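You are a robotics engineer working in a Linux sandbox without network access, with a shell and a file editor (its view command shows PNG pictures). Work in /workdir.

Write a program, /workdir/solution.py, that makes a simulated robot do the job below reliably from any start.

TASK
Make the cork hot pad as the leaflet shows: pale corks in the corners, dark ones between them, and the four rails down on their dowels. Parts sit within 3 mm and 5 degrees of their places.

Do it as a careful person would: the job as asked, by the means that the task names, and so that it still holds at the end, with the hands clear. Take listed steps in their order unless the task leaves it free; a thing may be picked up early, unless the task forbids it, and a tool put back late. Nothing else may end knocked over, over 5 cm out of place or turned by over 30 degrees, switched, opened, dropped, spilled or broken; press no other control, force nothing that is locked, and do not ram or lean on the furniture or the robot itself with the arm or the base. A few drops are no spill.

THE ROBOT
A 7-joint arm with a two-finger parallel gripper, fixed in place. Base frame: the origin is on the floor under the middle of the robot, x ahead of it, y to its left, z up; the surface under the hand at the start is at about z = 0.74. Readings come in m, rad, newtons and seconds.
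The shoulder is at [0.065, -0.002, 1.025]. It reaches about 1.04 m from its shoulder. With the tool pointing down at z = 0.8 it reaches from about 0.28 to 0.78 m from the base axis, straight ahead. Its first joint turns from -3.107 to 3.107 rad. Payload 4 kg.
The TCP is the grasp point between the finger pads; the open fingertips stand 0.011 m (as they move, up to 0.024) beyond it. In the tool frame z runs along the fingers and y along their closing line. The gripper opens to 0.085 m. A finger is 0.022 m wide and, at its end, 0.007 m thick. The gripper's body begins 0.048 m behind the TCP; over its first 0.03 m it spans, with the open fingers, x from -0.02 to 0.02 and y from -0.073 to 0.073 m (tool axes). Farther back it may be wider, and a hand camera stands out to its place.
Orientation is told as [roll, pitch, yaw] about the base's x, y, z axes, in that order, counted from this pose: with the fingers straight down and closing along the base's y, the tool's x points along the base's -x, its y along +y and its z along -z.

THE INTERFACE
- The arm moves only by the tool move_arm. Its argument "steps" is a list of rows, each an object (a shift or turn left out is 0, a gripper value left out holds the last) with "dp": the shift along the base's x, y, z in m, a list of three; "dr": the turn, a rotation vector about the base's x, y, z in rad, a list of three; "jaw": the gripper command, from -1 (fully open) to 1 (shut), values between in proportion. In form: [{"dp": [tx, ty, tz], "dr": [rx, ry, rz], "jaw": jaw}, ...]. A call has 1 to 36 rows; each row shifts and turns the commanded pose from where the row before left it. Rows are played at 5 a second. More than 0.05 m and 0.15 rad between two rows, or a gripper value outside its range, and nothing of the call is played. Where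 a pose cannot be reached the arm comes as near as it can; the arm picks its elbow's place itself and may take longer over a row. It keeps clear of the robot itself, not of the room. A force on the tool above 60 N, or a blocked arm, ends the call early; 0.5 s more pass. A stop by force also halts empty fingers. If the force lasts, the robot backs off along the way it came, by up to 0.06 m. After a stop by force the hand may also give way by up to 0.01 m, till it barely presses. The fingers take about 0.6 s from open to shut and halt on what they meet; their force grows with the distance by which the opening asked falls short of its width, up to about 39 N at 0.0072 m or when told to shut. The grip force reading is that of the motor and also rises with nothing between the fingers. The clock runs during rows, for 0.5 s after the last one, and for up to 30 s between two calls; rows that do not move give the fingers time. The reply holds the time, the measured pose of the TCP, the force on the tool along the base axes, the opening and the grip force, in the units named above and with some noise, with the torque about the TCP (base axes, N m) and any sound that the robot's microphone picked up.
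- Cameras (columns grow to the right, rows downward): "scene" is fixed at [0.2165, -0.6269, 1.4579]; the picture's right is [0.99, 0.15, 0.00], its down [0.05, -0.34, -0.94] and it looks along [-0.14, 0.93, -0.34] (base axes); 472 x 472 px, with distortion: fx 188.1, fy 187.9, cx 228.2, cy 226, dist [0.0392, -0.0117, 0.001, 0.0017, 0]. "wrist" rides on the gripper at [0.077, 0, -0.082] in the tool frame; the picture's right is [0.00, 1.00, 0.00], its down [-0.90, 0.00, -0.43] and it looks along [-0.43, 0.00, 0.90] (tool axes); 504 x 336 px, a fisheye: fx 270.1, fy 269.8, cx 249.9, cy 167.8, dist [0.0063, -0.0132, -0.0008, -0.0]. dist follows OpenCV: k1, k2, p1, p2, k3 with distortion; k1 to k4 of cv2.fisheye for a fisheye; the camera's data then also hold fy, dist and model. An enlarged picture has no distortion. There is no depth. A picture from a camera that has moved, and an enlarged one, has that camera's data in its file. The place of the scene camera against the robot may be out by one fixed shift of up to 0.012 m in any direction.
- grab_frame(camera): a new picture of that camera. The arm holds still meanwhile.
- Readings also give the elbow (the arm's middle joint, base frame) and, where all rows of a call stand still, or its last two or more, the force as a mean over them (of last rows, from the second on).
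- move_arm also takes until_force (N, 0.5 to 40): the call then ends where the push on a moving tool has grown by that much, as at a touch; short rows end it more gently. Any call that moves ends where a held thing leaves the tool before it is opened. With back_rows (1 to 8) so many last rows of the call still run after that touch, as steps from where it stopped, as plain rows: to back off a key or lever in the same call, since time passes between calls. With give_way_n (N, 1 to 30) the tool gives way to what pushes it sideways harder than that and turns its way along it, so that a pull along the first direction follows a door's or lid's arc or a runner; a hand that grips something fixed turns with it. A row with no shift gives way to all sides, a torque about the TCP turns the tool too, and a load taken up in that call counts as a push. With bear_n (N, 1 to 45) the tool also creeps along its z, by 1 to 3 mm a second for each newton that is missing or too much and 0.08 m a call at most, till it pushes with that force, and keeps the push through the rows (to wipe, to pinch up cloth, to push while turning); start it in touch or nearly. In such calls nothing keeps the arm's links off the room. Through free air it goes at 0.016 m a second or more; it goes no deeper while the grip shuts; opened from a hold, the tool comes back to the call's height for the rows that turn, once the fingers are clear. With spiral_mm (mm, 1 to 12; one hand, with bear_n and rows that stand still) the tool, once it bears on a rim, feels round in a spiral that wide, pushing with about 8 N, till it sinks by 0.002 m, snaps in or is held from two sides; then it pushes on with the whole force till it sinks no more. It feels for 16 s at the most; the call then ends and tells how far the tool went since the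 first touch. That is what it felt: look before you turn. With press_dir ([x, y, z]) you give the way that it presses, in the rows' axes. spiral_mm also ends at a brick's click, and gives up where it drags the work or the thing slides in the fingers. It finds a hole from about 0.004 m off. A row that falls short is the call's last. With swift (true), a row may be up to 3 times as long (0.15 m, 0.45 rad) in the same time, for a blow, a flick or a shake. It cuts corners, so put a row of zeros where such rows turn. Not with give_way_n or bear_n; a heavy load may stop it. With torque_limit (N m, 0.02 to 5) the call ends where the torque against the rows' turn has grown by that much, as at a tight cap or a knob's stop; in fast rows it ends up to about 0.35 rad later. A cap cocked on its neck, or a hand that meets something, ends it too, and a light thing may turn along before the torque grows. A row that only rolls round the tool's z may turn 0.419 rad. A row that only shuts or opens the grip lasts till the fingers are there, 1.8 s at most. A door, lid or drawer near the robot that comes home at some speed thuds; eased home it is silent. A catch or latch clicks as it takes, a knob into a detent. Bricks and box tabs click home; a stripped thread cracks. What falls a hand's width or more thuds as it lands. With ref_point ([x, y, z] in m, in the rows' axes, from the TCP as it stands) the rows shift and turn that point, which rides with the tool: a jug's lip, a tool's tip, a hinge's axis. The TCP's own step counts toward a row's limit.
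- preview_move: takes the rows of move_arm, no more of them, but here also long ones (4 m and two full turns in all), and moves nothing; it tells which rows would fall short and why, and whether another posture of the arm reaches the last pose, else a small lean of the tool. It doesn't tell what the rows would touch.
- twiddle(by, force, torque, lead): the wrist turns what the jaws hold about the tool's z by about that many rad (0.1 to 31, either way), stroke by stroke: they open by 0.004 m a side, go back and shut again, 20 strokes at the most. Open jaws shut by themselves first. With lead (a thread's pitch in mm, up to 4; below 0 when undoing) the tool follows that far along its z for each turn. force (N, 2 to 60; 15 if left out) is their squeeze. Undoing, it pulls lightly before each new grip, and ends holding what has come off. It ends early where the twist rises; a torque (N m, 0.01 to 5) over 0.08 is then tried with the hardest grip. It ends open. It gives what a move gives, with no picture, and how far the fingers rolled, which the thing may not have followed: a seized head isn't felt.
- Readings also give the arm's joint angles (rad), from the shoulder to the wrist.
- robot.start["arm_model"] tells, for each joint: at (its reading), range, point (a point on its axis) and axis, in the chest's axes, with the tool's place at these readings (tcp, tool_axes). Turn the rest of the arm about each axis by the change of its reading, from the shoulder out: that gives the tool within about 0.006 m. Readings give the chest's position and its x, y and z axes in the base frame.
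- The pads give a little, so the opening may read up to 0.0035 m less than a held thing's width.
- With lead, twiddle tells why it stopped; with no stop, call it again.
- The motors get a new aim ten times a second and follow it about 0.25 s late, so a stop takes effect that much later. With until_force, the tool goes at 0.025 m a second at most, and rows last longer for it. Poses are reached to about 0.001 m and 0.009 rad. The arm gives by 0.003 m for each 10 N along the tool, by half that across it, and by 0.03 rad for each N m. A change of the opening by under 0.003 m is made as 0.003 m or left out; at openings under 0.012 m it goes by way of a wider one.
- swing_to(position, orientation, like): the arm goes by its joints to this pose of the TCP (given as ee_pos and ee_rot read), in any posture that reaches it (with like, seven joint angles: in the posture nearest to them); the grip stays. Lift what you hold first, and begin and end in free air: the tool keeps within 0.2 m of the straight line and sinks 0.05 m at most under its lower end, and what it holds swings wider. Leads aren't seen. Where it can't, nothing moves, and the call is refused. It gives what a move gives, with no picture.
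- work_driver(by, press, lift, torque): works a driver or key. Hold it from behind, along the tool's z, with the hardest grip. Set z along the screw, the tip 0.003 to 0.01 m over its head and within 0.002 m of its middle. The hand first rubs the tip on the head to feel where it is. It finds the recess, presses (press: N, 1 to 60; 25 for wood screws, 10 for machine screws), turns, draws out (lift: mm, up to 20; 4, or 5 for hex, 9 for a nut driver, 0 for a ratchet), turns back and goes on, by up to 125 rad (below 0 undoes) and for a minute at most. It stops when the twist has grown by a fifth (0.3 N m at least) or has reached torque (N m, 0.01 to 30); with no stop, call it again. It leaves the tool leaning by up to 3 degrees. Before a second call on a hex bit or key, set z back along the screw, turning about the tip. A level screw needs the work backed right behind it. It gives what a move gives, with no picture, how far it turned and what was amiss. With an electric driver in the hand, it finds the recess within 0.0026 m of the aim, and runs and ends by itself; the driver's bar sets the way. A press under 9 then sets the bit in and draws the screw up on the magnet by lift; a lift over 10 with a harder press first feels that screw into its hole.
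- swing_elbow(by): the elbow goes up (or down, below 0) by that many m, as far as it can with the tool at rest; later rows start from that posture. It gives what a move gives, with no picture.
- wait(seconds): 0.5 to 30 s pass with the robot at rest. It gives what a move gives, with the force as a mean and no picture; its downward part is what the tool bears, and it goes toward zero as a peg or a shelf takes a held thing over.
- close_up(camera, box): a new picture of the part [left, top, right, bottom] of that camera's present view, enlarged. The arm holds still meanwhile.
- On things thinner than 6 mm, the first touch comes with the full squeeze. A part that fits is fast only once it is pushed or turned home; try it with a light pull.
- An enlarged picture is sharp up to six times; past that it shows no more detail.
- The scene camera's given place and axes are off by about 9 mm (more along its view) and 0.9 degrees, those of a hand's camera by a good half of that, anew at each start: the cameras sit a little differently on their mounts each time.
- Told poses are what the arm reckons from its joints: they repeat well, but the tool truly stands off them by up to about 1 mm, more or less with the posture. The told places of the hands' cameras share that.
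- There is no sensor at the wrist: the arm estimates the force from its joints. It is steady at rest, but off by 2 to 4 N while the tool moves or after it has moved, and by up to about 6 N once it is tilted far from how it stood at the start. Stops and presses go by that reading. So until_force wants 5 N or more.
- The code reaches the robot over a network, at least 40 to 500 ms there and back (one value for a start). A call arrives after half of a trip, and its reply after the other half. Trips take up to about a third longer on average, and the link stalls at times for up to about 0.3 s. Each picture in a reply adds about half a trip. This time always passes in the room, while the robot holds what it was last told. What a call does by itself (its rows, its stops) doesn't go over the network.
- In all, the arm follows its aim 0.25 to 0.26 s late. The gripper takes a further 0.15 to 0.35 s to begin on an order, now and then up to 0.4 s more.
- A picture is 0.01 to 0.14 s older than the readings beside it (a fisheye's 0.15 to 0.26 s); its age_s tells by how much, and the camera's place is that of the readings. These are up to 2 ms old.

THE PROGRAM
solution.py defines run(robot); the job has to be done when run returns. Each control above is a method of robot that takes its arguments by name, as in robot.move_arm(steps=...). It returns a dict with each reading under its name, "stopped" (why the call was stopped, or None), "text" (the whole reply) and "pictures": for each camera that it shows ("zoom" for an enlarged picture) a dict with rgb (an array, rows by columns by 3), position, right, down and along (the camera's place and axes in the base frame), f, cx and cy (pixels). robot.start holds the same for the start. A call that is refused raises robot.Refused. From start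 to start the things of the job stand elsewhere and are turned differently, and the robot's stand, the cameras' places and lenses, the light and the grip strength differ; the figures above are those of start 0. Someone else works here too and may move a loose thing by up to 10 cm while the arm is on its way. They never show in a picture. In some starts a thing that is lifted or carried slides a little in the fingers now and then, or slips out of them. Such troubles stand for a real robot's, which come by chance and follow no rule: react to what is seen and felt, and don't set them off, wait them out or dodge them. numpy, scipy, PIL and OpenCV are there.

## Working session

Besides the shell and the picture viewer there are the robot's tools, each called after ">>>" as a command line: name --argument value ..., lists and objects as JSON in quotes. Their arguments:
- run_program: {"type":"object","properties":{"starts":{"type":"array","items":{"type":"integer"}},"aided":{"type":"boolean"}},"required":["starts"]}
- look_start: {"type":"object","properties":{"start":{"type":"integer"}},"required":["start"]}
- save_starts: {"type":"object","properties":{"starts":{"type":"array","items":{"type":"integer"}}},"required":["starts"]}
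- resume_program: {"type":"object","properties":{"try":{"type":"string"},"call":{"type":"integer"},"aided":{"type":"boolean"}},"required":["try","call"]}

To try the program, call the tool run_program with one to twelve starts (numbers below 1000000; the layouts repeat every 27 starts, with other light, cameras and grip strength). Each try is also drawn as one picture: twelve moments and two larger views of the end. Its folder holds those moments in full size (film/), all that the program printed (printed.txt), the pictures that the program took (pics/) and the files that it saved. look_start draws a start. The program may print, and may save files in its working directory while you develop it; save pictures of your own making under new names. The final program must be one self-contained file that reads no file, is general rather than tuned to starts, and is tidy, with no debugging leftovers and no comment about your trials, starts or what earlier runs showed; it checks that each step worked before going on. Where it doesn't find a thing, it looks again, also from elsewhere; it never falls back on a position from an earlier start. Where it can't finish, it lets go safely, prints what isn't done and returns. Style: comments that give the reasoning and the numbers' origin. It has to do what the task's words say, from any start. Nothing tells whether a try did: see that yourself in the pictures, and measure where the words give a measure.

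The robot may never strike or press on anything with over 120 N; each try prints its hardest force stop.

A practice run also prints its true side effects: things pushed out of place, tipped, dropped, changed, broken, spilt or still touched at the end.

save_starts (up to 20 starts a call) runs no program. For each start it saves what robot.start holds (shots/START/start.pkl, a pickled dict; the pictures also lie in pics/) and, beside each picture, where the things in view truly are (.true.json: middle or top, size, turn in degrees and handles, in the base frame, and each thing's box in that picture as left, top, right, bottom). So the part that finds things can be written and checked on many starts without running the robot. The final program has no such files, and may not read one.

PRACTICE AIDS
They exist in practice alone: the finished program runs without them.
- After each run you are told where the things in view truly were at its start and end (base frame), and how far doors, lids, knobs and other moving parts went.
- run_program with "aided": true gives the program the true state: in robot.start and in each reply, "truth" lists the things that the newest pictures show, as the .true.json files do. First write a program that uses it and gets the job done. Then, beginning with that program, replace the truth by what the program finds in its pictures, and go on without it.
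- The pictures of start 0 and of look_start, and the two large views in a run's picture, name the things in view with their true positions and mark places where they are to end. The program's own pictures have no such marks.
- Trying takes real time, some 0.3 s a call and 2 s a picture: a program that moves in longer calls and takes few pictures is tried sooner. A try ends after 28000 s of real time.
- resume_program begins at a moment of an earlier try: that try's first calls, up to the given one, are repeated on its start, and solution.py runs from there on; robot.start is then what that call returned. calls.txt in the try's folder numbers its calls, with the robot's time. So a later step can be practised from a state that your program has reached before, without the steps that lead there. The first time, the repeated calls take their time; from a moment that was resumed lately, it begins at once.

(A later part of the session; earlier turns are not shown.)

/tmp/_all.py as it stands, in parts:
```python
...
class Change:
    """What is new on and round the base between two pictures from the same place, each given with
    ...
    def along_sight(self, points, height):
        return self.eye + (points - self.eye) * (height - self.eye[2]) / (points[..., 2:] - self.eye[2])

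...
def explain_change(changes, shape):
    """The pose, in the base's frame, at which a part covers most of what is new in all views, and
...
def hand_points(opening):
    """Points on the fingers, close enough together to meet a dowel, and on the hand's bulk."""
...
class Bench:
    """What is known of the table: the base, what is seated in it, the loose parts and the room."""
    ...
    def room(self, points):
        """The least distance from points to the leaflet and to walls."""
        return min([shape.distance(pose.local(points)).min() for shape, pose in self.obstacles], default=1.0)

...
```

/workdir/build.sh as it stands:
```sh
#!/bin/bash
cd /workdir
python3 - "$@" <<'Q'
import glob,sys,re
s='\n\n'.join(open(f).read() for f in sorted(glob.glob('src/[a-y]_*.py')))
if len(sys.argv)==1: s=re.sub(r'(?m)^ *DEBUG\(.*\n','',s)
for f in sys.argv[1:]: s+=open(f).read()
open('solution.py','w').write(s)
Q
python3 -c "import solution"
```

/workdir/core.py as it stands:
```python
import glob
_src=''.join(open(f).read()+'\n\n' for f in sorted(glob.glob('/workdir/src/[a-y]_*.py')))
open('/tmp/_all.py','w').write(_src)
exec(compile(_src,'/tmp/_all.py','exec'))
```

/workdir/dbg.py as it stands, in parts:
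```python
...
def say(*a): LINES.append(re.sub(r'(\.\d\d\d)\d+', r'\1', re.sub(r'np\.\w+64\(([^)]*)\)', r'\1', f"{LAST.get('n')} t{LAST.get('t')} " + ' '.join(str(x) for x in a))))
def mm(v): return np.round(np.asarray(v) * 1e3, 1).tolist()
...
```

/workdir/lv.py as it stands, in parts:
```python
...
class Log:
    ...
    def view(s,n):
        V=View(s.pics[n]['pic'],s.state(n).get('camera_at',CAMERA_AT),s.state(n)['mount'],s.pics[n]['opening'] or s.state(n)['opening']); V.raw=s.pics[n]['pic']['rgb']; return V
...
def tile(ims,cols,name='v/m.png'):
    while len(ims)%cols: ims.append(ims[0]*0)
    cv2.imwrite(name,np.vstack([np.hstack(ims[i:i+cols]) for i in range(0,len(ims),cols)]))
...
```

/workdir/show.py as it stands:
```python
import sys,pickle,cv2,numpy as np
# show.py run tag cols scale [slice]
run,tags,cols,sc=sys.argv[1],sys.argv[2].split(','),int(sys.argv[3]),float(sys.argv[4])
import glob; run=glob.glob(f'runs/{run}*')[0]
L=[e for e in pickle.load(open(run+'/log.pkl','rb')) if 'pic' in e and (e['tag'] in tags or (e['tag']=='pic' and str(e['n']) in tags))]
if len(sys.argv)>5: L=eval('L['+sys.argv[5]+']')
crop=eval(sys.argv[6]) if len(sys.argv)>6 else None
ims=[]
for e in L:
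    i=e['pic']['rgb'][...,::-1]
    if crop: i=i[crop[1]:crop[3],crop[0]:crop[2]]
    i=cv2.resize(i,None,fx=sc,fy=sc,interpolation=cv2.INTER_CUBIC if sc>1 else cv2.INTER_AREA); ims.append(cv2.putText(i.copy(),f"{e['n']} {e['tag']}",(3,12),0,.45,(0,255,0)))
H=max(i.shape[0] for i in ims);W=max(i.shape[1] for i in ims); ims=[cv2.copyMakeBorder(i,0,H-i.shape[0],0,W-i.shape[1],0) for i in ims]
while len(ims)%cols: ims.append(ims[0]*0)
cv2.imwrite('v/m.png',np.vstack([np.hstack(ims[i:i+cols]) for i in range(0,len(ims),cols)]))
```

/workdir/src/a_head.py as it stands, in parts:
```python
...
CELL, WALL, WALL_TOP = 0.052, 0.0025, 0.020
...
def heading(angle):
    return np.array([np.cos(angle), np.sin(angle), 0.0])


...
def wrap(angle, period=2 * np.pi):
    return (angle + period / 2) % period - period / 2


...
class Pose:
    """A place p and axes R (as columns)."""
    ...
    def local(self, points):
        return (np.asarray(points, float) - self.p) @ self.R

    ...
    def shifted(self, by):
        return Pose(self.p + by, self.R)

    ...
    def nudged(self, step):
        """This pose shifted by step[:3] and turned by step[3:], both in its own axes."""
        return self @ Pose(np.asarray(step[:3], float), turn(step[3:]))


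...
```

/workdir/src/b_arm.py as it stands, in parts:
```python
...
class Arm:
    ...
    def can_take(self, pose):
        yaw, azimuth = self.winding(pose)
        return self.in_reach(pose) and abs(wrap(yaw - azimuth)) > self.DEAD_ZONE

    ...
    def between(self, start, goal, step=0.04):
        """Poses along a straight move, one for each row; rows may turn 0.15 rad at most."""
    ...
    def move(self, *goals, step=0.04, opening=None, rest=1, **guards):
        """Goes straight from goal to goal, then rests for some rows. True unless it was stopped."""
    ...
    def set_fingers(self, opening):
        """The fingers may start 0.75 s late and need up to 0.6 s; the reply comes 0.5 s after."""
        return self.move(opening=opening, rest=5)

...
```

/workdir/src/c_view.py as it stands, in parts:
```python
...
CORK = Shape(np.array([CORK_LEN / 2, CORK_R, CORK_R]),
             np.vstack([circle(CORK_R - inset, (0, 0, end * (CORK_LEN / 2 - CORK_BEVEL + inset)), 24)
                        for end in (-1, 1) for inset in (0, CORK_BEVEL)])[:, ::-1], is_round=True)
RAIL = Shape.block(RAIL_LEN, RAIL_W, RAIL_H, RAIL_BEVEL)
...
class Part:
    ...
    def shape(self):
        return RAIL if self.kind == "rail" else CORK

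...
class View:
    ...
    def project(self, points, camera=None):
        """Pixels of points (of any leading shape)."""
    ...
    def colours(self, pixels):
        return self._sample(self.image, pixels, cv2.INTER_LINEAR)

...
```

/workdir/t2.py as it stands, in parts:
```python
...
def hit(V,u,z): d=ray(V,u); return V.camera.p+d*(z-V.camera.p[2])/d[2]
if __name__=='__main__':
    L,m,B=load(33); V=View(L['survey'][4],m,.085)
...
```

```bash
cd /workdir && cat > inj.py <<'E'


# ---- dev: let parts fall over the base, to exercise the recovery
_travel = Bench.travel; INJ = dict(rng=None, last=False, cork=0.4, rail=0.6)
def travel(self, goal, opening=None):
    A = self.arm
    if INJ['rng'] is None: INJ['rng'] = np.random.default_rng(int(abs(A.robot.start['pictures']['wrist']['rgb'].sum())))
    r = INJ['rng']
    if self.held and not self.held.astray and np.abs(self.base.local(goal.p)[:2]).max() < 0.11:
        INJ['last'] = not INJ['last'] and r.random() < INJ['rail' if self.held.kind == 'rail' else 'cork']
        if INJ['last']:
            P = A.between(A.aim, goal, 0.01); R = P[int(len(P) * r.uniform(0.4, 0.999))].R
            at = self.base.at([*r.uniform(-0.1, 0.1, 2), goal.p[2] - self.table]); d = heading(r.uniform(0, 6.28)) * r.uniform(0, 0.015)
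            p = Pose(at, R)
            if A.can_take(p) and A.can_take(p.shifted(-3 * d)) and A.can_take(p.shifted(3 * d)) and self.room(p.at(hand_points(0.05))) > 0.06:
                _travel(self, p.shifted(-3 * d)); w = A.opening
                A.move(*[p.shifted(k * d) for k in range(-2, 4)], opening=w + 0.006, rest=2); A.set_fingers(w - 0.009)
                say('INJECT', self.held.kind, mm(self.base.local(at)[:2]), round(np.degrees(wrap((p @ self.held.pose).yaw - self.base.yaw, np.pi))))
                return False
    return _travel(self, goal, opening)
Bench.travel = travel
E
./build.sh dbg.py inj.py
```

```text
(no output)
```

>>> run_program --starts '[89]' --aided true

```text
start 89: the program ran to its end; ended at 96 s after 59 calls; force stops 0; side effects: none; picture: runs/017_start89/film.png
truly, at the start (base frame, m): hot pad base middle [0.424, 0.439, 0.754], turned -37.0 degrees; frame rail middle [0.313, 0.341, 0.748], turned -39.0 degrees; frame rail middle [0.299, 0.278, 0.748], turned -51.0 degrees; frame rail middle [0.171, 0.624, 0.748], turned 34.0 degrees; frame rail middle [0.739, 0.254, 0.748], turned 75.0 degrees; pale wine cork middle [0.605, 0.258, 0.751], turned -48.0 degrees; pale wine cork middle [0.268, 0.493, 0.751], turned -49.0 degrees; pale wine cork middle [0.314, 0.714, 0.751], turned -31.0 degrees; pale wine cork middle [0.474, 0.134, 0.751], turned -44.0 degrees; pale wine cork middle [0.201, 0.561, 0.751], turned 88.0 degrees; pale wine cork middle [0.229, 0.466, 0.751], turned -36.0 degrees; pale wine cork middle [0.369, 0.661, 0.751], turned 37.0 degrees; pale wine cork middle [0.503, 0.278, 0.751], turned -53.0 degrees; dark wine cork middle [0.7, 0.38, 0.751], turned -124.0 degrees; dark wine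 cork middle [0.296, 0.537, 0.751], turned -34.0 degrees; dark wine cork middle [0.144, 0.411, 0.751], turned -41.0 degrees
truly, at the end (base frame, m): hot pad base middle [0.424, 0.439, 0.754], turned -37.0 degrees; frame rail middle [0.313, 0.341, 0.748], turned -39.0 degrees; frame rail middle [0.299, 0.278, 0.748], turned -51.0 degrees; frame rail middle [0.171, 0.624, 0.748], turned 34.0 degrees; frame rail middle [0.739, 0.254, 0.748], turned 75.0 degrees; pale wine cork middle [0.605, 0.258, 0.751], turned -48.0 degrees; pale wine cork middle [0.422, 0.521, 0.761], turned -38.0 degrees; pale wine cork middle [0.314, 0.714, 0.751], turned -31.0 degrees; pale wine cork middle [0.474, 0.134, 0.751], turned -44.0 degrees; pale wine cork middle [0.201, 0.561, 0.751], turned 88.0 degrees; pale wine cork middle [0.229, 0.466, 0.751], turned -36.0 degrees; pale wine cork middle [0.369, 0.661, 0.751], turned 37.0 degrees; pale wine cork middle [0.503, 0.278, 0.751], turned -53.0 degrees; dark wine cork middle [0.7, 0.38, 0.751], turned -124.0 degrees; dark wine cork middle [0.296, 0.537, 0.751], turned -34.0 degrees; dark wine cork middle [0.144, 0.411, 0.751], turned -41.0 degrees
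DEBUG("change", self, (kind, pose, share), (self.tidy_views, views))
    ~~~~~^^^^^^^^^^^^^^^^^^^^^^^^^^^^^^^^^^^^^^^^^^^^^^^^^^^^^^^^^^^^^^^
  File "solution.py", line 1650, in DEBUG
    A, B = job.arm, job.bench
                    ^^^^^^^^^
AttributeError: 'Bench' object has no attribute 'bench'
```

```bash
cd /workdir && sed -i 's/    A, B = job.arm, job.bench/    A, B = job.arm, getattr(job, "bench", job)/' dbg.py && ./build.sh dbg.py inj.py && cat > t27.py <<'E'
from lv import *
import sys
def pairs_of(L,e):
    out=[]
    for vs in e['pairs']:
        row=[]
        for n,p,R in vs:
            V=L.view(n); V.camera=V.told.nudged(e['mount']); row.append((V,Pose(p,R)))
        out.append(row)
    return out
def changes_of(L,e):
    a,b=pairs_of(L,e); known=[Part(k,Pose(p,R)).body for k,p,R in e['loose']]
    return [Change(x,y,known) for x,y in zip(a,b)],a,b
def panel(L,e,cs,b,pose,half=130):
    ims=[]; shape=RAIL if e['kind']=='rail' else CORK; m=int(Change.HALF/Change.STEP)
    for c,(V,base) in zip(cs,b):
        im=V.colours(V.project(base.at(c.grid)))[...,::-1].clip(0,255).astype(np.uint8).copy()
        mp=np.dstack([((c.map+.4)/1.4*255).clip(0,255).astype(np.uint8)]*3).copy()
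        if pose is not None:
            s=(c.along_sight(pose.at(shape.corners),WALL_TOP)[:,:2]+c.HALF)/c.STEP
            cv2.polylines(mp,[cv2.convexHull(s.astype(np.int32))],True,(0,0,255))
        ims+=[i[m-half:m+half,m-half:m+half][::-1] for i in (im,mp)]
    return cv2.putText(np.hstack([ims[0],ims[1],ims[3]]).copy(),str(e['n']),(3,14),0,.5,(0,255,255))
if __name__=='__main__':
    L=Log(sys.argv[1]); ims=[]
    for e in L.L:
        if e['tag']=='change' and (len(sys.argv)<3 or str(e['n']) in sys.argv[2].split(',')):
            cs,a,b=changes_of(L,e); t=time.time(); pose,sc=explain_change(cs,RAIL if e['kind']=='rail' else CORK)
            print(e['n'],e['kind'],round(sc,2),pose and mm(pose.p),round(time.time()-t,1)); ims.append(panel(L,e,cs,b,pose))
    tile(ims,2)
E
python3 show.py 017_start89 58,59,56,57 2 1
```

```text
(no output)
```

>>> run_program --starts '[89]' --aided true

```text
start 89: the program ran to its end; ended at 187 s after 105 calls; force stops 0; side effects: none; picture: runs/018_start89/film.png
truly, at the start (base frame, m): hot pad base middle [0.424, 0.439, 0.754], turned -37.0 degrees; frame rail middle [0.313, 0.341, 0.748], turned -39.0 degrees; frame rail middle [0.299, 0.278, 0.748], turned -51.0 degrees; frame rail middle [0.171, 0.624, 0.748], turned 34.0 degrees; frame rail middle [0.739, 0.254, 0.748], turned 75.0 degrees; pale wine cork middle [0.605, 0.258, 0.751], turned -48.0 degrees; pale wine cork middle [0.268, 0.493, 0.751], turned -49.0 degrees; pale wine cork middle [0.314, 0.714, 0.751], turned -31.0 degrees; pale wine cork middle [0.474, 0.134, 0.751], turned -44.0 degrees; pale wine cork middle [0.201, 0.561, 0.751], turned 88.0 degrees; pale wine cork middle [0.229, 0.466, 0.751], turned -36.0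 degrees; pale wine cork middle [0.369, 0.661, 0.751], turned 37.0 degrees; pale wine cork middle [0.503, 0.278, 0.751], turned -53.0 degrees; dark wine cork middle [0.7, 0.38, 0.751], turned -124.0 degrees; dark wine cork middle [0.296, 0.537, 0.751], turned -34.0 degrees; dark wine cork middle [0.144, 0.411, 0.751], turned -41.0 degrees
truly, at the end (base frame, m): hot pad base middle [0.424, 0.439, 0.754], turned -37.0 degrees; frame rail middle [0.313, 0.341, 0.748], turned -39.0 degrees; frame rail middle [0.299, 0.278, 0.748], turned -51.0 degrees; frame rail middle [0.171, 0.624, 0.748], turned 34.0 degrees; frame rail middle [0.739, 0.254, 0.748], turned 75.0 degrees; pale wine cork middle [0.605, 0.258, 0.751], turned -48.0 degrees; pale wine cork middle [0.421, 0.52, 0.761], turned -37.0 degrees; pale wine cork middle [0.314, 0.714, 0.751], turned -31.0 degrees; pale wine cork middle [0.474, 0.134, 0.751], turned -44.0 degrees; pale wine cork middle [0.201, 0.561, 0.751], turned 88.0 degrees; pale wine cork middle [0.229, 0.466, 0.751], turned -36.0 degrees; pale wine cork middle [0.369, 0.661, 0.751], turned 37.0 degrees; pale wine cork middle [0.503, 0.278, 0.751], turned -53.0 degrees; dark wine cork middle [0.7, 0.38, 0.751], turned -124.0 degrees; dark wine cork middle [0.296, 0.537, 0.751], turned -34.0 degrees; dark wine cork middle [0.144, 0.411, 0.751], turned -41.0 degrees
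Not finished: a pale cork would not go into its place. Still missing: 8 x dark cork, 8 x pale cork, 4 x rail
```

```bash
cd /workdir; ls; wc -l src/*.py; grep -E "change|misfit|INJECT|failed" runs/018_start89/log.txt | cut -c1-220 | head -40
```

```text
build.sh
core.py
dbg.py
geo.py
geo2.py
inj.py
lay.py
lib0.py
lv.py
mm.py
mont.py
pics
res.py
runs
sc.py
shots
show.py
sm.sh
solution.py
src
src_v1
src_v2
src_v3
start0
t1.py
t10.py
t11.py
t12.py
t13.py
t14.py
t15.py
t16.py
t17.py
t18.py
t19.py
t2.py
t20.py
t21.py
t22.py
t23.py
t24.py
t25.py
t26.py
t27.py
t3.py
t4.py
t5.py
t6.py
t7.py
t8.py
t9.py
t_cal.py
t_hand.py
v
x1.py
x2.py
x3.py
x4.py
x5.py
x6.py
x7.py
  140 src/a_head.py
  122 src/b_arm.py
  198 src/c_view.py
  197 src/d_fit.py
  146 src/e_parts.py
  256 src/f_bench.py
  160 src/g_plan.py
  395 src/h_job.py
 1614 total
38 t63.5 stop move_arm stopped in row 9: the force on the tool changed by as much as was asked; the commanded pose now lies on the row's line, as far along as the tool got
59 t95.6 change pale 0.95 [-58.8, 69.9, -7.2] -29 65
59 t95.6 misfit 49.6 pale
63 t103.4 change pale 0.95 [-60.5, 71.1, -13.7] 108 -78
63 t103.4 misfit 58.6 pale
67 t111.1 change pale 0.95 [-61.4, 70.5, -11.9] -112 78
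67 t111.1 misfit 57.2 pale
71 t119.0 change pale 0.94 [-57.5, 72.2, -22.6] -24 65
71 t119.0 misfit 65.0 pale
75 t126.8 change pale 0.95 [-61.2, 71.4, -15.9] -75 78
75 t126.8 misfit 60.6 pale
79 t134.6 change pale 0.95 [-61.0, 71.1, -13.6] 107 -78
79 t134.6 misfit 58.4 pale
83 t142.4 change pale 0.95 [-63.9, 72.7, -22.5] 104 -79
83 t142.4 misfit 66.8 pale
87 t150.3 change pale 0.95 [-65.7, 71.6, -18.2] -116 77
87 t150.3 misfit 62.6 pale
91 t157.9 change pale 0.96 [-61.6, 72.1, -20.1] -58 77
91 t157.9 misfit 64.4 pale
95 t165.4 change pale 0.95 [-61.2, 72.2, -20.0] 124 -77
95 t165.4 misfit 64.3 pale
99 t172.9 change pale 0.95 [-60.5, 70.6, -12.8] -47 74
99 t172.9 misfit 56.6 pale
103 t180.7 change pale 0.94 [-62.5, 71.9, -19.6] 109 -78
103 t180.7 misfit 64.0 pale
```

```bash
cd /workdir; cat src/a_head.py src/b_arm.py src/c_view.py
```

```text
"""Assemble the cork hot pad: sixteen corks into their pockets, four rails onto their dowels.

Everything is found with the wrist camera, whose mount is first calibrated on the base's centre
tile. Each part is looked at again just before it is taken, the base just before a part is set
down, and each part once more when it is in place. Lengths are in metres, angles in radians.
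"""
from dataclasses import dataclass
from itertools import product

import cv2
import numpy as np
from scipy.optimize import least_squares
from scipy.stats import siegelslopes

# ---- The kit, measured in enlarged pictures. Heights count from the table. The base's frame has
# ---- x along the pale corks, to the right, and y away from the robot.
PLATE_HALF, PLATE_TOP, PLATE_BEVEL = 0.098, 0.010, 0.00085
CELL, WALL, WALL_TOP = 0.052, 0.0025, 0.020
TILE_HALF, TILE_TOP, BORDER_HALF = 0.0235, 0.028, 0.02024
DOT_OFFSET, BLUE_DOT_R, YELLOW_DOT_R = 0.01245, 0.00525, 0.00577
DOWEL_R, DOWEL_TOP = 0.003, 0.024
CORK_LEN, CORK_R, CORK_BEVEL = 0.045, 0.0105, 0.001
RAIL_LEN, RAIL_W, RAIL_H, RAIL_BEVEL = 0.176, 0.018, 0.016, 0.0003
HOLE_OFFSET, HOLE_R = 0.060, 0.0035
RAIL_SEAT = (0.009, -0.0885)      # middle of the front rail; the others follow as a pinwheel
LEAFLET_SLOPE = np.radians(27)    # it stands behind the base and leans back by about 30 degrees

# ---- The robot, from its data sheet.
TABLE_GUESS = 0.74                # only a first value; the calibration measures the table
DOWN = np.diag([-1.0, 1.0, -1.0])  # tool axes with the fingers straight down and yaw 0
UP = np.array([0.0, 0.0, 1.0])
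CAMERA_AT = np.array([0.077, 0.0, -0.082])      # good for aiming it; its exact place is read
CAMERA_AXES = np.array([[0, 1, 0], [-0.9027, 0, -0.4303], [-0.4303, 0, 0.9027]]).T
MAX_OPENING = 0.085
FINGER_WIDTH = 0.022


class Trouble(Exception):
    """A step did not work and cannot be mended where it happened."""


class Dropped(Exception):
    """The held part has slipped out of the fingers."""


# ------------------------------------------------------------------------------------ geometry

def turn(vector):
    """Rotation matrix of a rotation vector."""
    return cv2.Rodrigues(np.asarray(vector, float))[0]


def turn_vector(matrix):
    """Rotation vector of a rotation by less than half a turn; exact for tiny ones too."""
    skew = np.array([matrix[2, 1] - matrix[1, 2], matrix[0, 2] - matrix[2, 0],
                     matrix[1, 0] - matrix[0, 1]]) / 2
    sine = np.linalg.norm(skew)
    return skew if sine < 1e-9 else skew / sine * np.arctan2(sine, (np.trace(matrix) - 1) / 2)


def about_z(angle):
    return turn([0.0, 0.0, angle])


def heading(angle):
    return np.array([np.cos(angle), np.sin(angle), 0.0])


def unit(v):
    return v / np.maximum(np.linalg.norm(v, axis=-1, keepdims=True), 1e-12)


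def wrap(angle, period=2 * np.pi):
    return (angle + period / 2) % period - period / 2


@dataclass(frozen=True)
class Pose:
    """A place p and axes R (as columns)."""
    p: np.ndarray
    R: np.ndarray

    @staticmethod
    def flat(p, yaw):
        return Pose(np.asarray(p, float), about_z(yaw))

    @property
    def yaw(self):
        return np.arctan2(self.R[1, 0], self.R[0, 0])

    def at(self, points):
        """Outer coordinates of points given in this frame."""
        return np.asarray(points, float) @ self.R.T + self.p

    def local(self, points):
        return (np.asarray(points, float) - self.p) @ self.R

    def __matmul__(self, other):
        return Pose(self.at(other.p), self.R @ other.R)

    def inverse(self):
        return Pose(-self.p @ self.R, self.R.T)

    def shifted(self, by):
        return Pose(self.p + by, self.R)

    def raised(self, by):
        return self.shifted(UP * by)

    def swung(self, vector, about):
        """This pose turned by a rotation vector about a point."""
        rotation = turn(vector)
        return Pose(about + rotation @ (self.p - about), rotation @ self.R)

    def nudged(self, step):
        """This pose shifted by step[:3] and turned by step[3:], both in its own axes."""
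        return self @ Pose(np.asarray(step[:3], float), turn(step[3:]))


def quarter_turn(quarters):
    return Pose.flat(np.zeros(3), quarters * np.pi / 2)


def tool_pose(p, yaw, lean=(0.0, 0.0, 0.0)):
    return Pose(np.asarray(p, float), turn(lean) @ about_z(yaw) @ DOWN)


def yaw_and_lean(pose):
    """Splits a tool's orientation into a yaw and a level rotation vector that follows it."""
    axis = np.cross(-UP, pose.R[:, 2])
    lean = unit(axis) * np.arctan2(np.linalg.norm(axis), -pose.R[2, 2])
    upright = turn(-lean) @ pose.R @ DOWN
    return np.arctan2(upright[1, 0], upright[0, 0]), lean


def tip_depth(opening):
    """How far the fingertips stand beyond the TCP. They swing on 57 mm links, from 11 mm when
    open to 24 mm when shut; touching down at five openings bears this curve out to 0.3 mm."""
    return np.sqrt(0.05715 ** 2 - (opening / 2 - 0.0058) ** 2) - 0.0329


# ----------------------------------------------------------------------------------------- arm

class Arm:
    """Moves the tool between poses and keeps track of the pose last commanded."""

    REACH = 0.722            # shoulder to wrist; the stretched arm has 0.735
    DEAD_ZONE = np.radians(25)   # joint 7 ends where the camera faces the robot's own axis

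    def __init__(self, robot):
        self.robot = robot
        self.model = {key: np.array(value) for key, value in robot.start["arm_model"].items()}
        self.chest = np.array(robot.start["chest position"])
        points = self.model["point"]
        self.shoulder = self.chest + [points[0][0], points[0][1], points[1][2]]
        self.hand_length = np.linalg.norm(self.model["tcp"] - points[5])
        self._read(robot.start)
        self.aim = self.pose
        self.settled = 0         # readings that the aim has followed since it was last in doubt

    def _read(self, reply):
        roll, pitch, yaw = reply["ee_rot"]
        rotation = about_z(yaw) @ turn([0, pitch, 0]) @ turn([roll, 0, 0]) @ DOWN
        self.pose = Pose(np.array(reply["ee_pos"], float), rotation)
        self.joints = np.array(reply["joint angles"], float)
        self.opening = reply["opening"]
        self.force = np.array(reply.get("mean force", reply["ft_force"]), float)
        self.stopped = reply["stopped"]

    def wrist(self, pose):
        """The wrist's centre, seen from the shoulder."""
        return pose.p - self.hand_length * pose.R[:, 2] - self.shoulder

    def azimuth(self, point):
        return np.arctan2(point[1] - self.shoulder[1], point[0] - self.shoulder[0])

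    def winding(self, pose):
        """The tool's yaw, unwrapped so that moving between two values never passes joint 7's end."""
        azimuth = self.azimuth(self.wrist(pose) + self.shoulder)
        return azimuth - (azimuth - yaw_and_lean(pose)[0]) % (2 * np.pi), azimuth

    def in_reach(self, pose):
        return 0.27 < np.linalg.norm(self.wrist(pose)) <= self.REACH

    def can_take(self, pose):
        yaw, azimuth = self.winding(pose)
        return self.in_reach(pose) and abs(wrap(yaw - azimuth)) > self.DEAD_ZONE

    def leaned_into_reach(self, pose, about):
        """The pose leaned toward the robot about a point, as little as needed; None if 0.7 rad won't do."""
        axis = np.cross(heading(self.azimuth(about)), UP)
        return next(filter(self.in_reach, (pose.swung(axis * angle, about) for angle in np.arange(0, 0.7, 0.01))), None)

    def between(self, start, goal, step=0.04):
        """Poses along a straight move, one for each row; rows may turn 0.15 rad at most."""
        (yaw0, _), (yaw1, _) = self.winding(start), self.winding(goal)
        lean0, lean1 = yaw_and_lean(start)[1], yaw_and_lean(goal)[1]
        angle = abs(yaw1 - yaw0) + np.linalg.norm(lean1 - lean0)
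        count = int(max(np.linalg.norm(goal.p - start.p) / step, angle / min(0.14, 5 * step))) + 1
        return [tool_pose(start.p + t * (goal.p - start.p), yaw0 + t * (yaw1 - yaw0),
                          lean0 + t * (lean1 - lean0)) for t in np.arange(1, count + 1) / count]

    def move(self, *goals, step=0.04, opening=None, rest=1, **guards):
        """Goes straight from goal to goal, then rests for some rows. True unless it was stopped."""
        poses = [self.aim]
        for goal in goals:
            poses += self.between(poses[-1], goal, step)
        poses += [poses[-1]] * rest
        rows = [{"dp": (b.p - a.p).tolist(), "dr": turn_vector(b.R @ a.R.T).tolist()}
                for a, b in zip(poses, poses[1:])]
        if opening is not None:
            rows[0]["jaw"] = float(np.clip(1 - 2 * opening / MAX_OPENING, -1, 1))
        for first in range(0, len(rows), 36):
            self._read(self.robot.move_arm(steps=rows[first:first + 36], **guards))
            self.aim = poses[min(first + 36, len(rows))]
            if self.stopped or (not guards and np.linalg.norm(self.pose.p - self.aim.p) > 0.012):
                self.aim, self.settled = self.pose, 0
                self.stopped = self.stopped or "fell short"
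                return False
        return True

    def settle(self):
        """Lets the reckoned aim follow the readings, in free air, so it cannot drift. Single ones
        scatter about it by 0.3 mm and a quarter of a degree; a stop leaves it up to 2 mm off."""
        self.settled += 1
        error = np.r_[self.aim.local(self.pose.p), turn_vector(self.aim.R.T @ self.pose.R)]
        self.aim = self.aim.nudged(max(0.2, 1 / self.settled) * error)

    def set_fingers(self, opening):
        """The fingers may start 0.75 s late and need up to 0.6 s; the reply comes 0.5 s after."""
        return self.move(opening=opening, rest=5)

    def forward(self, joints):
        pose = Pose(np.zeros(3), np.eye(3))
        for axis, point, angle in zip(self.model["axis"], self.model["point"], joints - self.model["at"]):
            rotation = turn(unit(axis) * angle)
            pose = pose @ Pose(point - rotation @ point, rotation)
        return (pose @ Pose(self.model["tcp"], self.model["tool_axes"].T)).shifted(self.chest)

    def swing(self, goal):
        """Goes by the joints into the plain elbow-up posture at goal. For free air only."""
        yaw, azimuth = self.winding(goal)

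        def miss(joints):
            pose = self.forward(joints)
            return np.r_[pose.p - goal.p, 0.3 * (pose.R - goal.R).ravel(), 0.01 * joints[2]]

        like = least_squares(miss, [azimuth, 0.6, 0, 1.3, 0, 1.2, np.pi + yaw - azimuth]).x
        r = goal.R @ DOWN
        angles = [np.arctan2(r[2, 1], r[2, 2]), -np.arcsin(r[2, 0]), np.arctan2(r[1, 0], r[0, 0])]
        self._read(self.robot.swing_to(position=goal.p.tolist(), like=like.tolist(),
                                       orientation=[float(a) for a in angles]))
        self.aim = self.pose if self.stopped else goal

    def raise_elbow(self):
        """Turning the tool lets the elbow wander sideways; this brings it back on top."""
        if abs(self.joints[2]) > 0.6:
            try:
                self._read(self.robot.swing_elbow(by=0.2))
            except self.robot.Refused:
                pass

# -------------------------------------------------------------------------------------- shapes

def box_corners(half_x, half_y, low, high):
    return np.array([[x, y, z] for x in (-half_x, half_x) for y in (-half_y, half_y) for z in (low, high)])


def circle(radius, centre=(0.0, 0.0, 0.0), count=20):
    """Corners of a level circle, anticlockwise from above."""
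    return np.array([heading(a) for a in np.arange(count) * 2 * np.pi / count]) * radius + centre


def level_grid(xs, ys):
    """Points on the plane z = 0, with a row for each y."""
    return np.stack(np.meshgrid(xs, ys, [0.0]), -1)[:, :, 0]


def box_distance(points, half):
    """Distance from a box about the origin, in as many dimensions as half has; below 0 inside."""
    excess = np.abs(points) - half
    return np.linalg.norm(np.maximum(excess, 0), axis=-1) + np.minimum(excess.max(-1), 0)


@dataclass(frozen=True, eq=False)
class Shape:
    """A convex body about its middle, long along x."""
    half: np.ndarray
    corners: np.ndarray
    is_round: bool = False

    @staticmethod
    def block(length, width, height, bevel=0.0):
        half = np.array([length, width, height]) / 2
        return Shape(half, np.vstack([box_corners(x, y, -z, z) for x, y, z in half - bevel * (1 - np.eye(3))]))

    def distance(self, points):
        if self.is_round:
            return box_distance(np.stack([points[..., 0], np.hypot(points[..., 1], points[..., 2])], -1),
                                self.half[:2])
        return box_distance(points, self.half)


CORK = Shape(np.array([CORK_LEN / 2, CORK_R, CORK_R]),
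             np.vstack([circle(CORK_R - inset, (0, 0, end * (CORK_LEN / 2 - CORK_BEVEL + inset)), 24)
                        for end in (-1, 1) for inset in (0, CORK_BEVEL)])[:, ::-1], is_round=True)
RAIL = Shape.block(RAIL_LEN, RAIL_W, RAIL_H, RAIL_BEVEL)
PLATE = Shape.block(2 * PLATE_HALF, 2 * PLATE_HALF, PLATE_TOP, PLATE_BEVEL)


@dataclass(eq=False)
class Part:
    kind: str                # "pale", "dark" or "rail"
    pose: Pose
    failures: int = 0
    astray: bool = False     # it lies on the base or against it

    @property
    def shape(self):
        return RAIL if self.kind == "rail" else CORK

    @property
    def body(self):
        return self.shape, self.pose

    def spine(self):
        """Points along its middle line."""
        return self.pose.at(np.linspace(-0.8, 0.8, 17)[:, None] * [self.shape.half[0], 0, 0])

    def misfit(self, pose):
        """How far its ends are from where they would be at pose, whichever way round."""
        ends = np.array([[1, 0, 0], [-1, 0, 0]]) * self.shape.half[0]
        return min(np.linalg.norm(self.pose.at(ends) - pose.at(way * ends), axis=1).max() for way in (1, -1))

    def overlaps(self, other):
        return (self.shape.distance(self.pose.local(other.spine())) < 0.002).mean() > 0.2


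def pocket(cell_x, cell_y, side):
    """A seated cork. Pale ones lie along x in the corners, dark ones along y between them."""
    middle = np.array([cell_x * CELL, cell_y * CELL, PLATE_TOP + CORK_R])
    if cell_x and cell_y:
        return Part("pale", Pose.flat(middle + [0, side * CELL / 4, 0], 0.0))
    return Part("dark", Pose.flat(middle + [side * CELL / 4, 0, 0], np.pi / 2))


# In the leaflet's order: the left corners, the right ones, then left, front, back and right.
POCKETS = [pocket(x, y, side) for x, y in ((-1, 1), (-1, -1), (1, 1), (1, -1), (-1, 0), (0, -1), (0, 1), (1, 0))
           for side in (1, -1)]
# Likewise the rails: front, back, left, right.
RAIL_SEATS = [Part("rail", quarter_turn(quarters) @ Pose.flat([*RAIL_SEAT, PLATE_TOP + RAIL_H / 2], 0.0))
              for quarters in (0, 2, 3, 1)]
SEATS = POCKETS + RAIL_SEATS


def upright(half, top, at=(0.0, 0.0)):
    """A square block that stands on the table, as a (shape, pose) pair in the base's frame."""
    return Shape.block(2 * half, 2 * half, top), Pose.flat([at[0], at[1], top / 2], 0.0)


TILE = upright(TILE_HALF, TILE_TOP)


def finger_sections(opening):
    """Four corners for each cross-section of the two fingers, from the tip back, in tool axes.
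    The sizes are traced from the fingers' outline in the wrist picture."""
    inner, tip = opening / 2, tip_depth(opening)
    # Behind the tip; inner and outer face, from the pad; half width.
    sections = [(0.0, 0.0, 0.007, 0.011), (0.008, 0.0, 0.008, 0.011), (0.009, 0.0, 0.016, 0.011),
                (0.038, 0.0, 0.020, 0.011), (0.044, -0.002, 0.028, 0.02), (0.072, -0.002, 0.036, 0.02)]
    return np.array([[[(x, side * (inner + y), tip - back) for x in (-half, half) for y in (near, far)]
                      for back, near, far, half in sections] for side in (-1, 1)])


# -------------------------------------------------------------------------------------- camera

class View:
    """A wrist picture with its geometry. camera_at is the camera's told place in the tool, and
    mount corrects that place and the told axes."""

    def __init__(self, picture, camera_at, mount, opening):
        rgb = np.asarray(picture["rgb"])
        axes = np.array([picture["right"], picture["down"], picture["along"]], float).T
        u, _, vt = np.linalg.svd(axes)
        self.told = Pose(np.array(picture["position"], float), u @ vt)
        self.camera = self.told.nudged(mount)
        # The arm may still creep after its last reply, so the tool is taken from the camera.
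        self.tool = self.told @ Pose(camera_at, CAMERA_AXES).inverse()
        self.focal = np.array([picture["f"], picture.get("fy", picture["f"])], float)
        self.centre = np.array([picture["cx"], picture["cy"]], float)
        self.fisheye = np.array(picture["dist"], float) if picture.get("model") == "fisheye" else None
        self.image = cv2.GaussianBlur(rgb.astype(np.float32), (0, 0), 0.7)
        self.clear = np.pad(np.ones(np.array(rgb.shape[:2]) - 4, np.uint8), 2)
        for finger in finger_sections(opening):
            for piece in zip(finger, finger[1:]):
                self.cover(self.clear, self.tool.at(np.vstack(piece)), 0.001)
        # The table is the bluest large surface, and every part is warmer. Red less blue, weighted
        # to give 0 on the table, shows the parts but not their shadows.
        colours = self.image[(self.clear > 0) & (self.image.sum(2) > 120)]
        ratio = colours[:, 0] / (colours[:, 2] + 1) if len(colours) else np.ones(1)
        self.warm = np.array([1.0, 0.0, -np.median(ratio[ratio <= 1.15 * np.percentile(ratio, 6)])])

    def project(self, points, camera=None):
        """Pixels of points (of any leading shape)."""
        v = (camera or self.camera).local(points)
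        if self.fisheye is None:
            return v[..., :2] / np.maximum(v[..., 2:], 1e-3) * self.focal + self.centre
        radius = np.maximum(np.hypot(v[..., 0], v[..., 1]), 1e-9)
        angle = np.minimum(np.arctan2(radius, v[..., 2]), 1.5)
        angle = angle * np.polyval(np.r_[self.fisheye[::-1], 1.0], angle ** 2)
        return v[..., :2] * (angle / radius)[..., None] * self.focal + self.centre

    def colours(self, pixels):
        return self._sample(self.image, pixels, cv2.INTER_LINEAR)

    def is_warm(self, colours):
        """A rail under a sheen is the least warm part, with a fifth more red than the table."""
        return colours @ self.warm > 0.13 * colours[..., 0] + 2

    def shows(self, pixels, clear=None):
        """Which pixels lie in the picture with nothing in front of them."""
        return self._sample(self.clear if clear is None else clear, pixels, cv2.INTER_NEAREST) > 0

    @staticmethod
    def _sample(image, pixels, method):
        grid = pixels.reshape(len(pixels), -1, 2).astype(np.float32)
        return cv2.remap(image, grid, None, method).reshape(pixels.shape[:-1] + image.shape[2:])

    def rim(self, corners):
        """Which corners of a convex body make its outline, anticlockwise as seen."""
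        v = self.camera.local(corners)
        flat = v[:, :2] / np.maximum(v[:, 2:], 1e-3)
        return cv2.convexHull((1000 * flat).astype(np.float32), clockwise=True, returnPoints=False).ravel()

    def cover(self, mask, corners, margin):
        """Blanks a convex body, and a margin round it, in a mask of this picture's size."""
        outline = np.round(self.project(along_loop(corners[self.rim(corners)], 0.01, True)[0]))
        outline = [outline.clip(-3000, 3000).astype(np.int32)]
        width = 2 * margin * self.focal[0] / np.linalg.norm(corners.mean(0) - self.camera.p)
        cv2.fillPoly(mask, outline, 0)
        cv2.polylines(mask, outline, True, 0, int(width) + 1)

    def without(self, bodies, margin=0.001):
        """The mask of what is clear, less these (shape, pose) pairs."""
        mask = self.clear.copy()
        for shape, pose in bodies:
            self.cover(mask, pose.at(shape.corners), margin)
        return mask


def along_loop(corners, spacing, with_corners=False):
    """Evenly spaced points round a closed polygon, and its direction at each."""
    sides = np.roll(corners, -1, 0) - corners
    starts = np.r_[0, np.cumsum(np.linalg.norm(sides, axis=1))]
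    marks = np.arange(spacing / 2, starts[-1], spacing)
    if with_corners:
        marks = np.union1d(marks, starts[:-1])
    side = np.searchsorted(starts, marks, "right") - 1
    directions = unit(sides[side])
    return corners[side] + directions * (marks - starts[side])[:, None], directions
```

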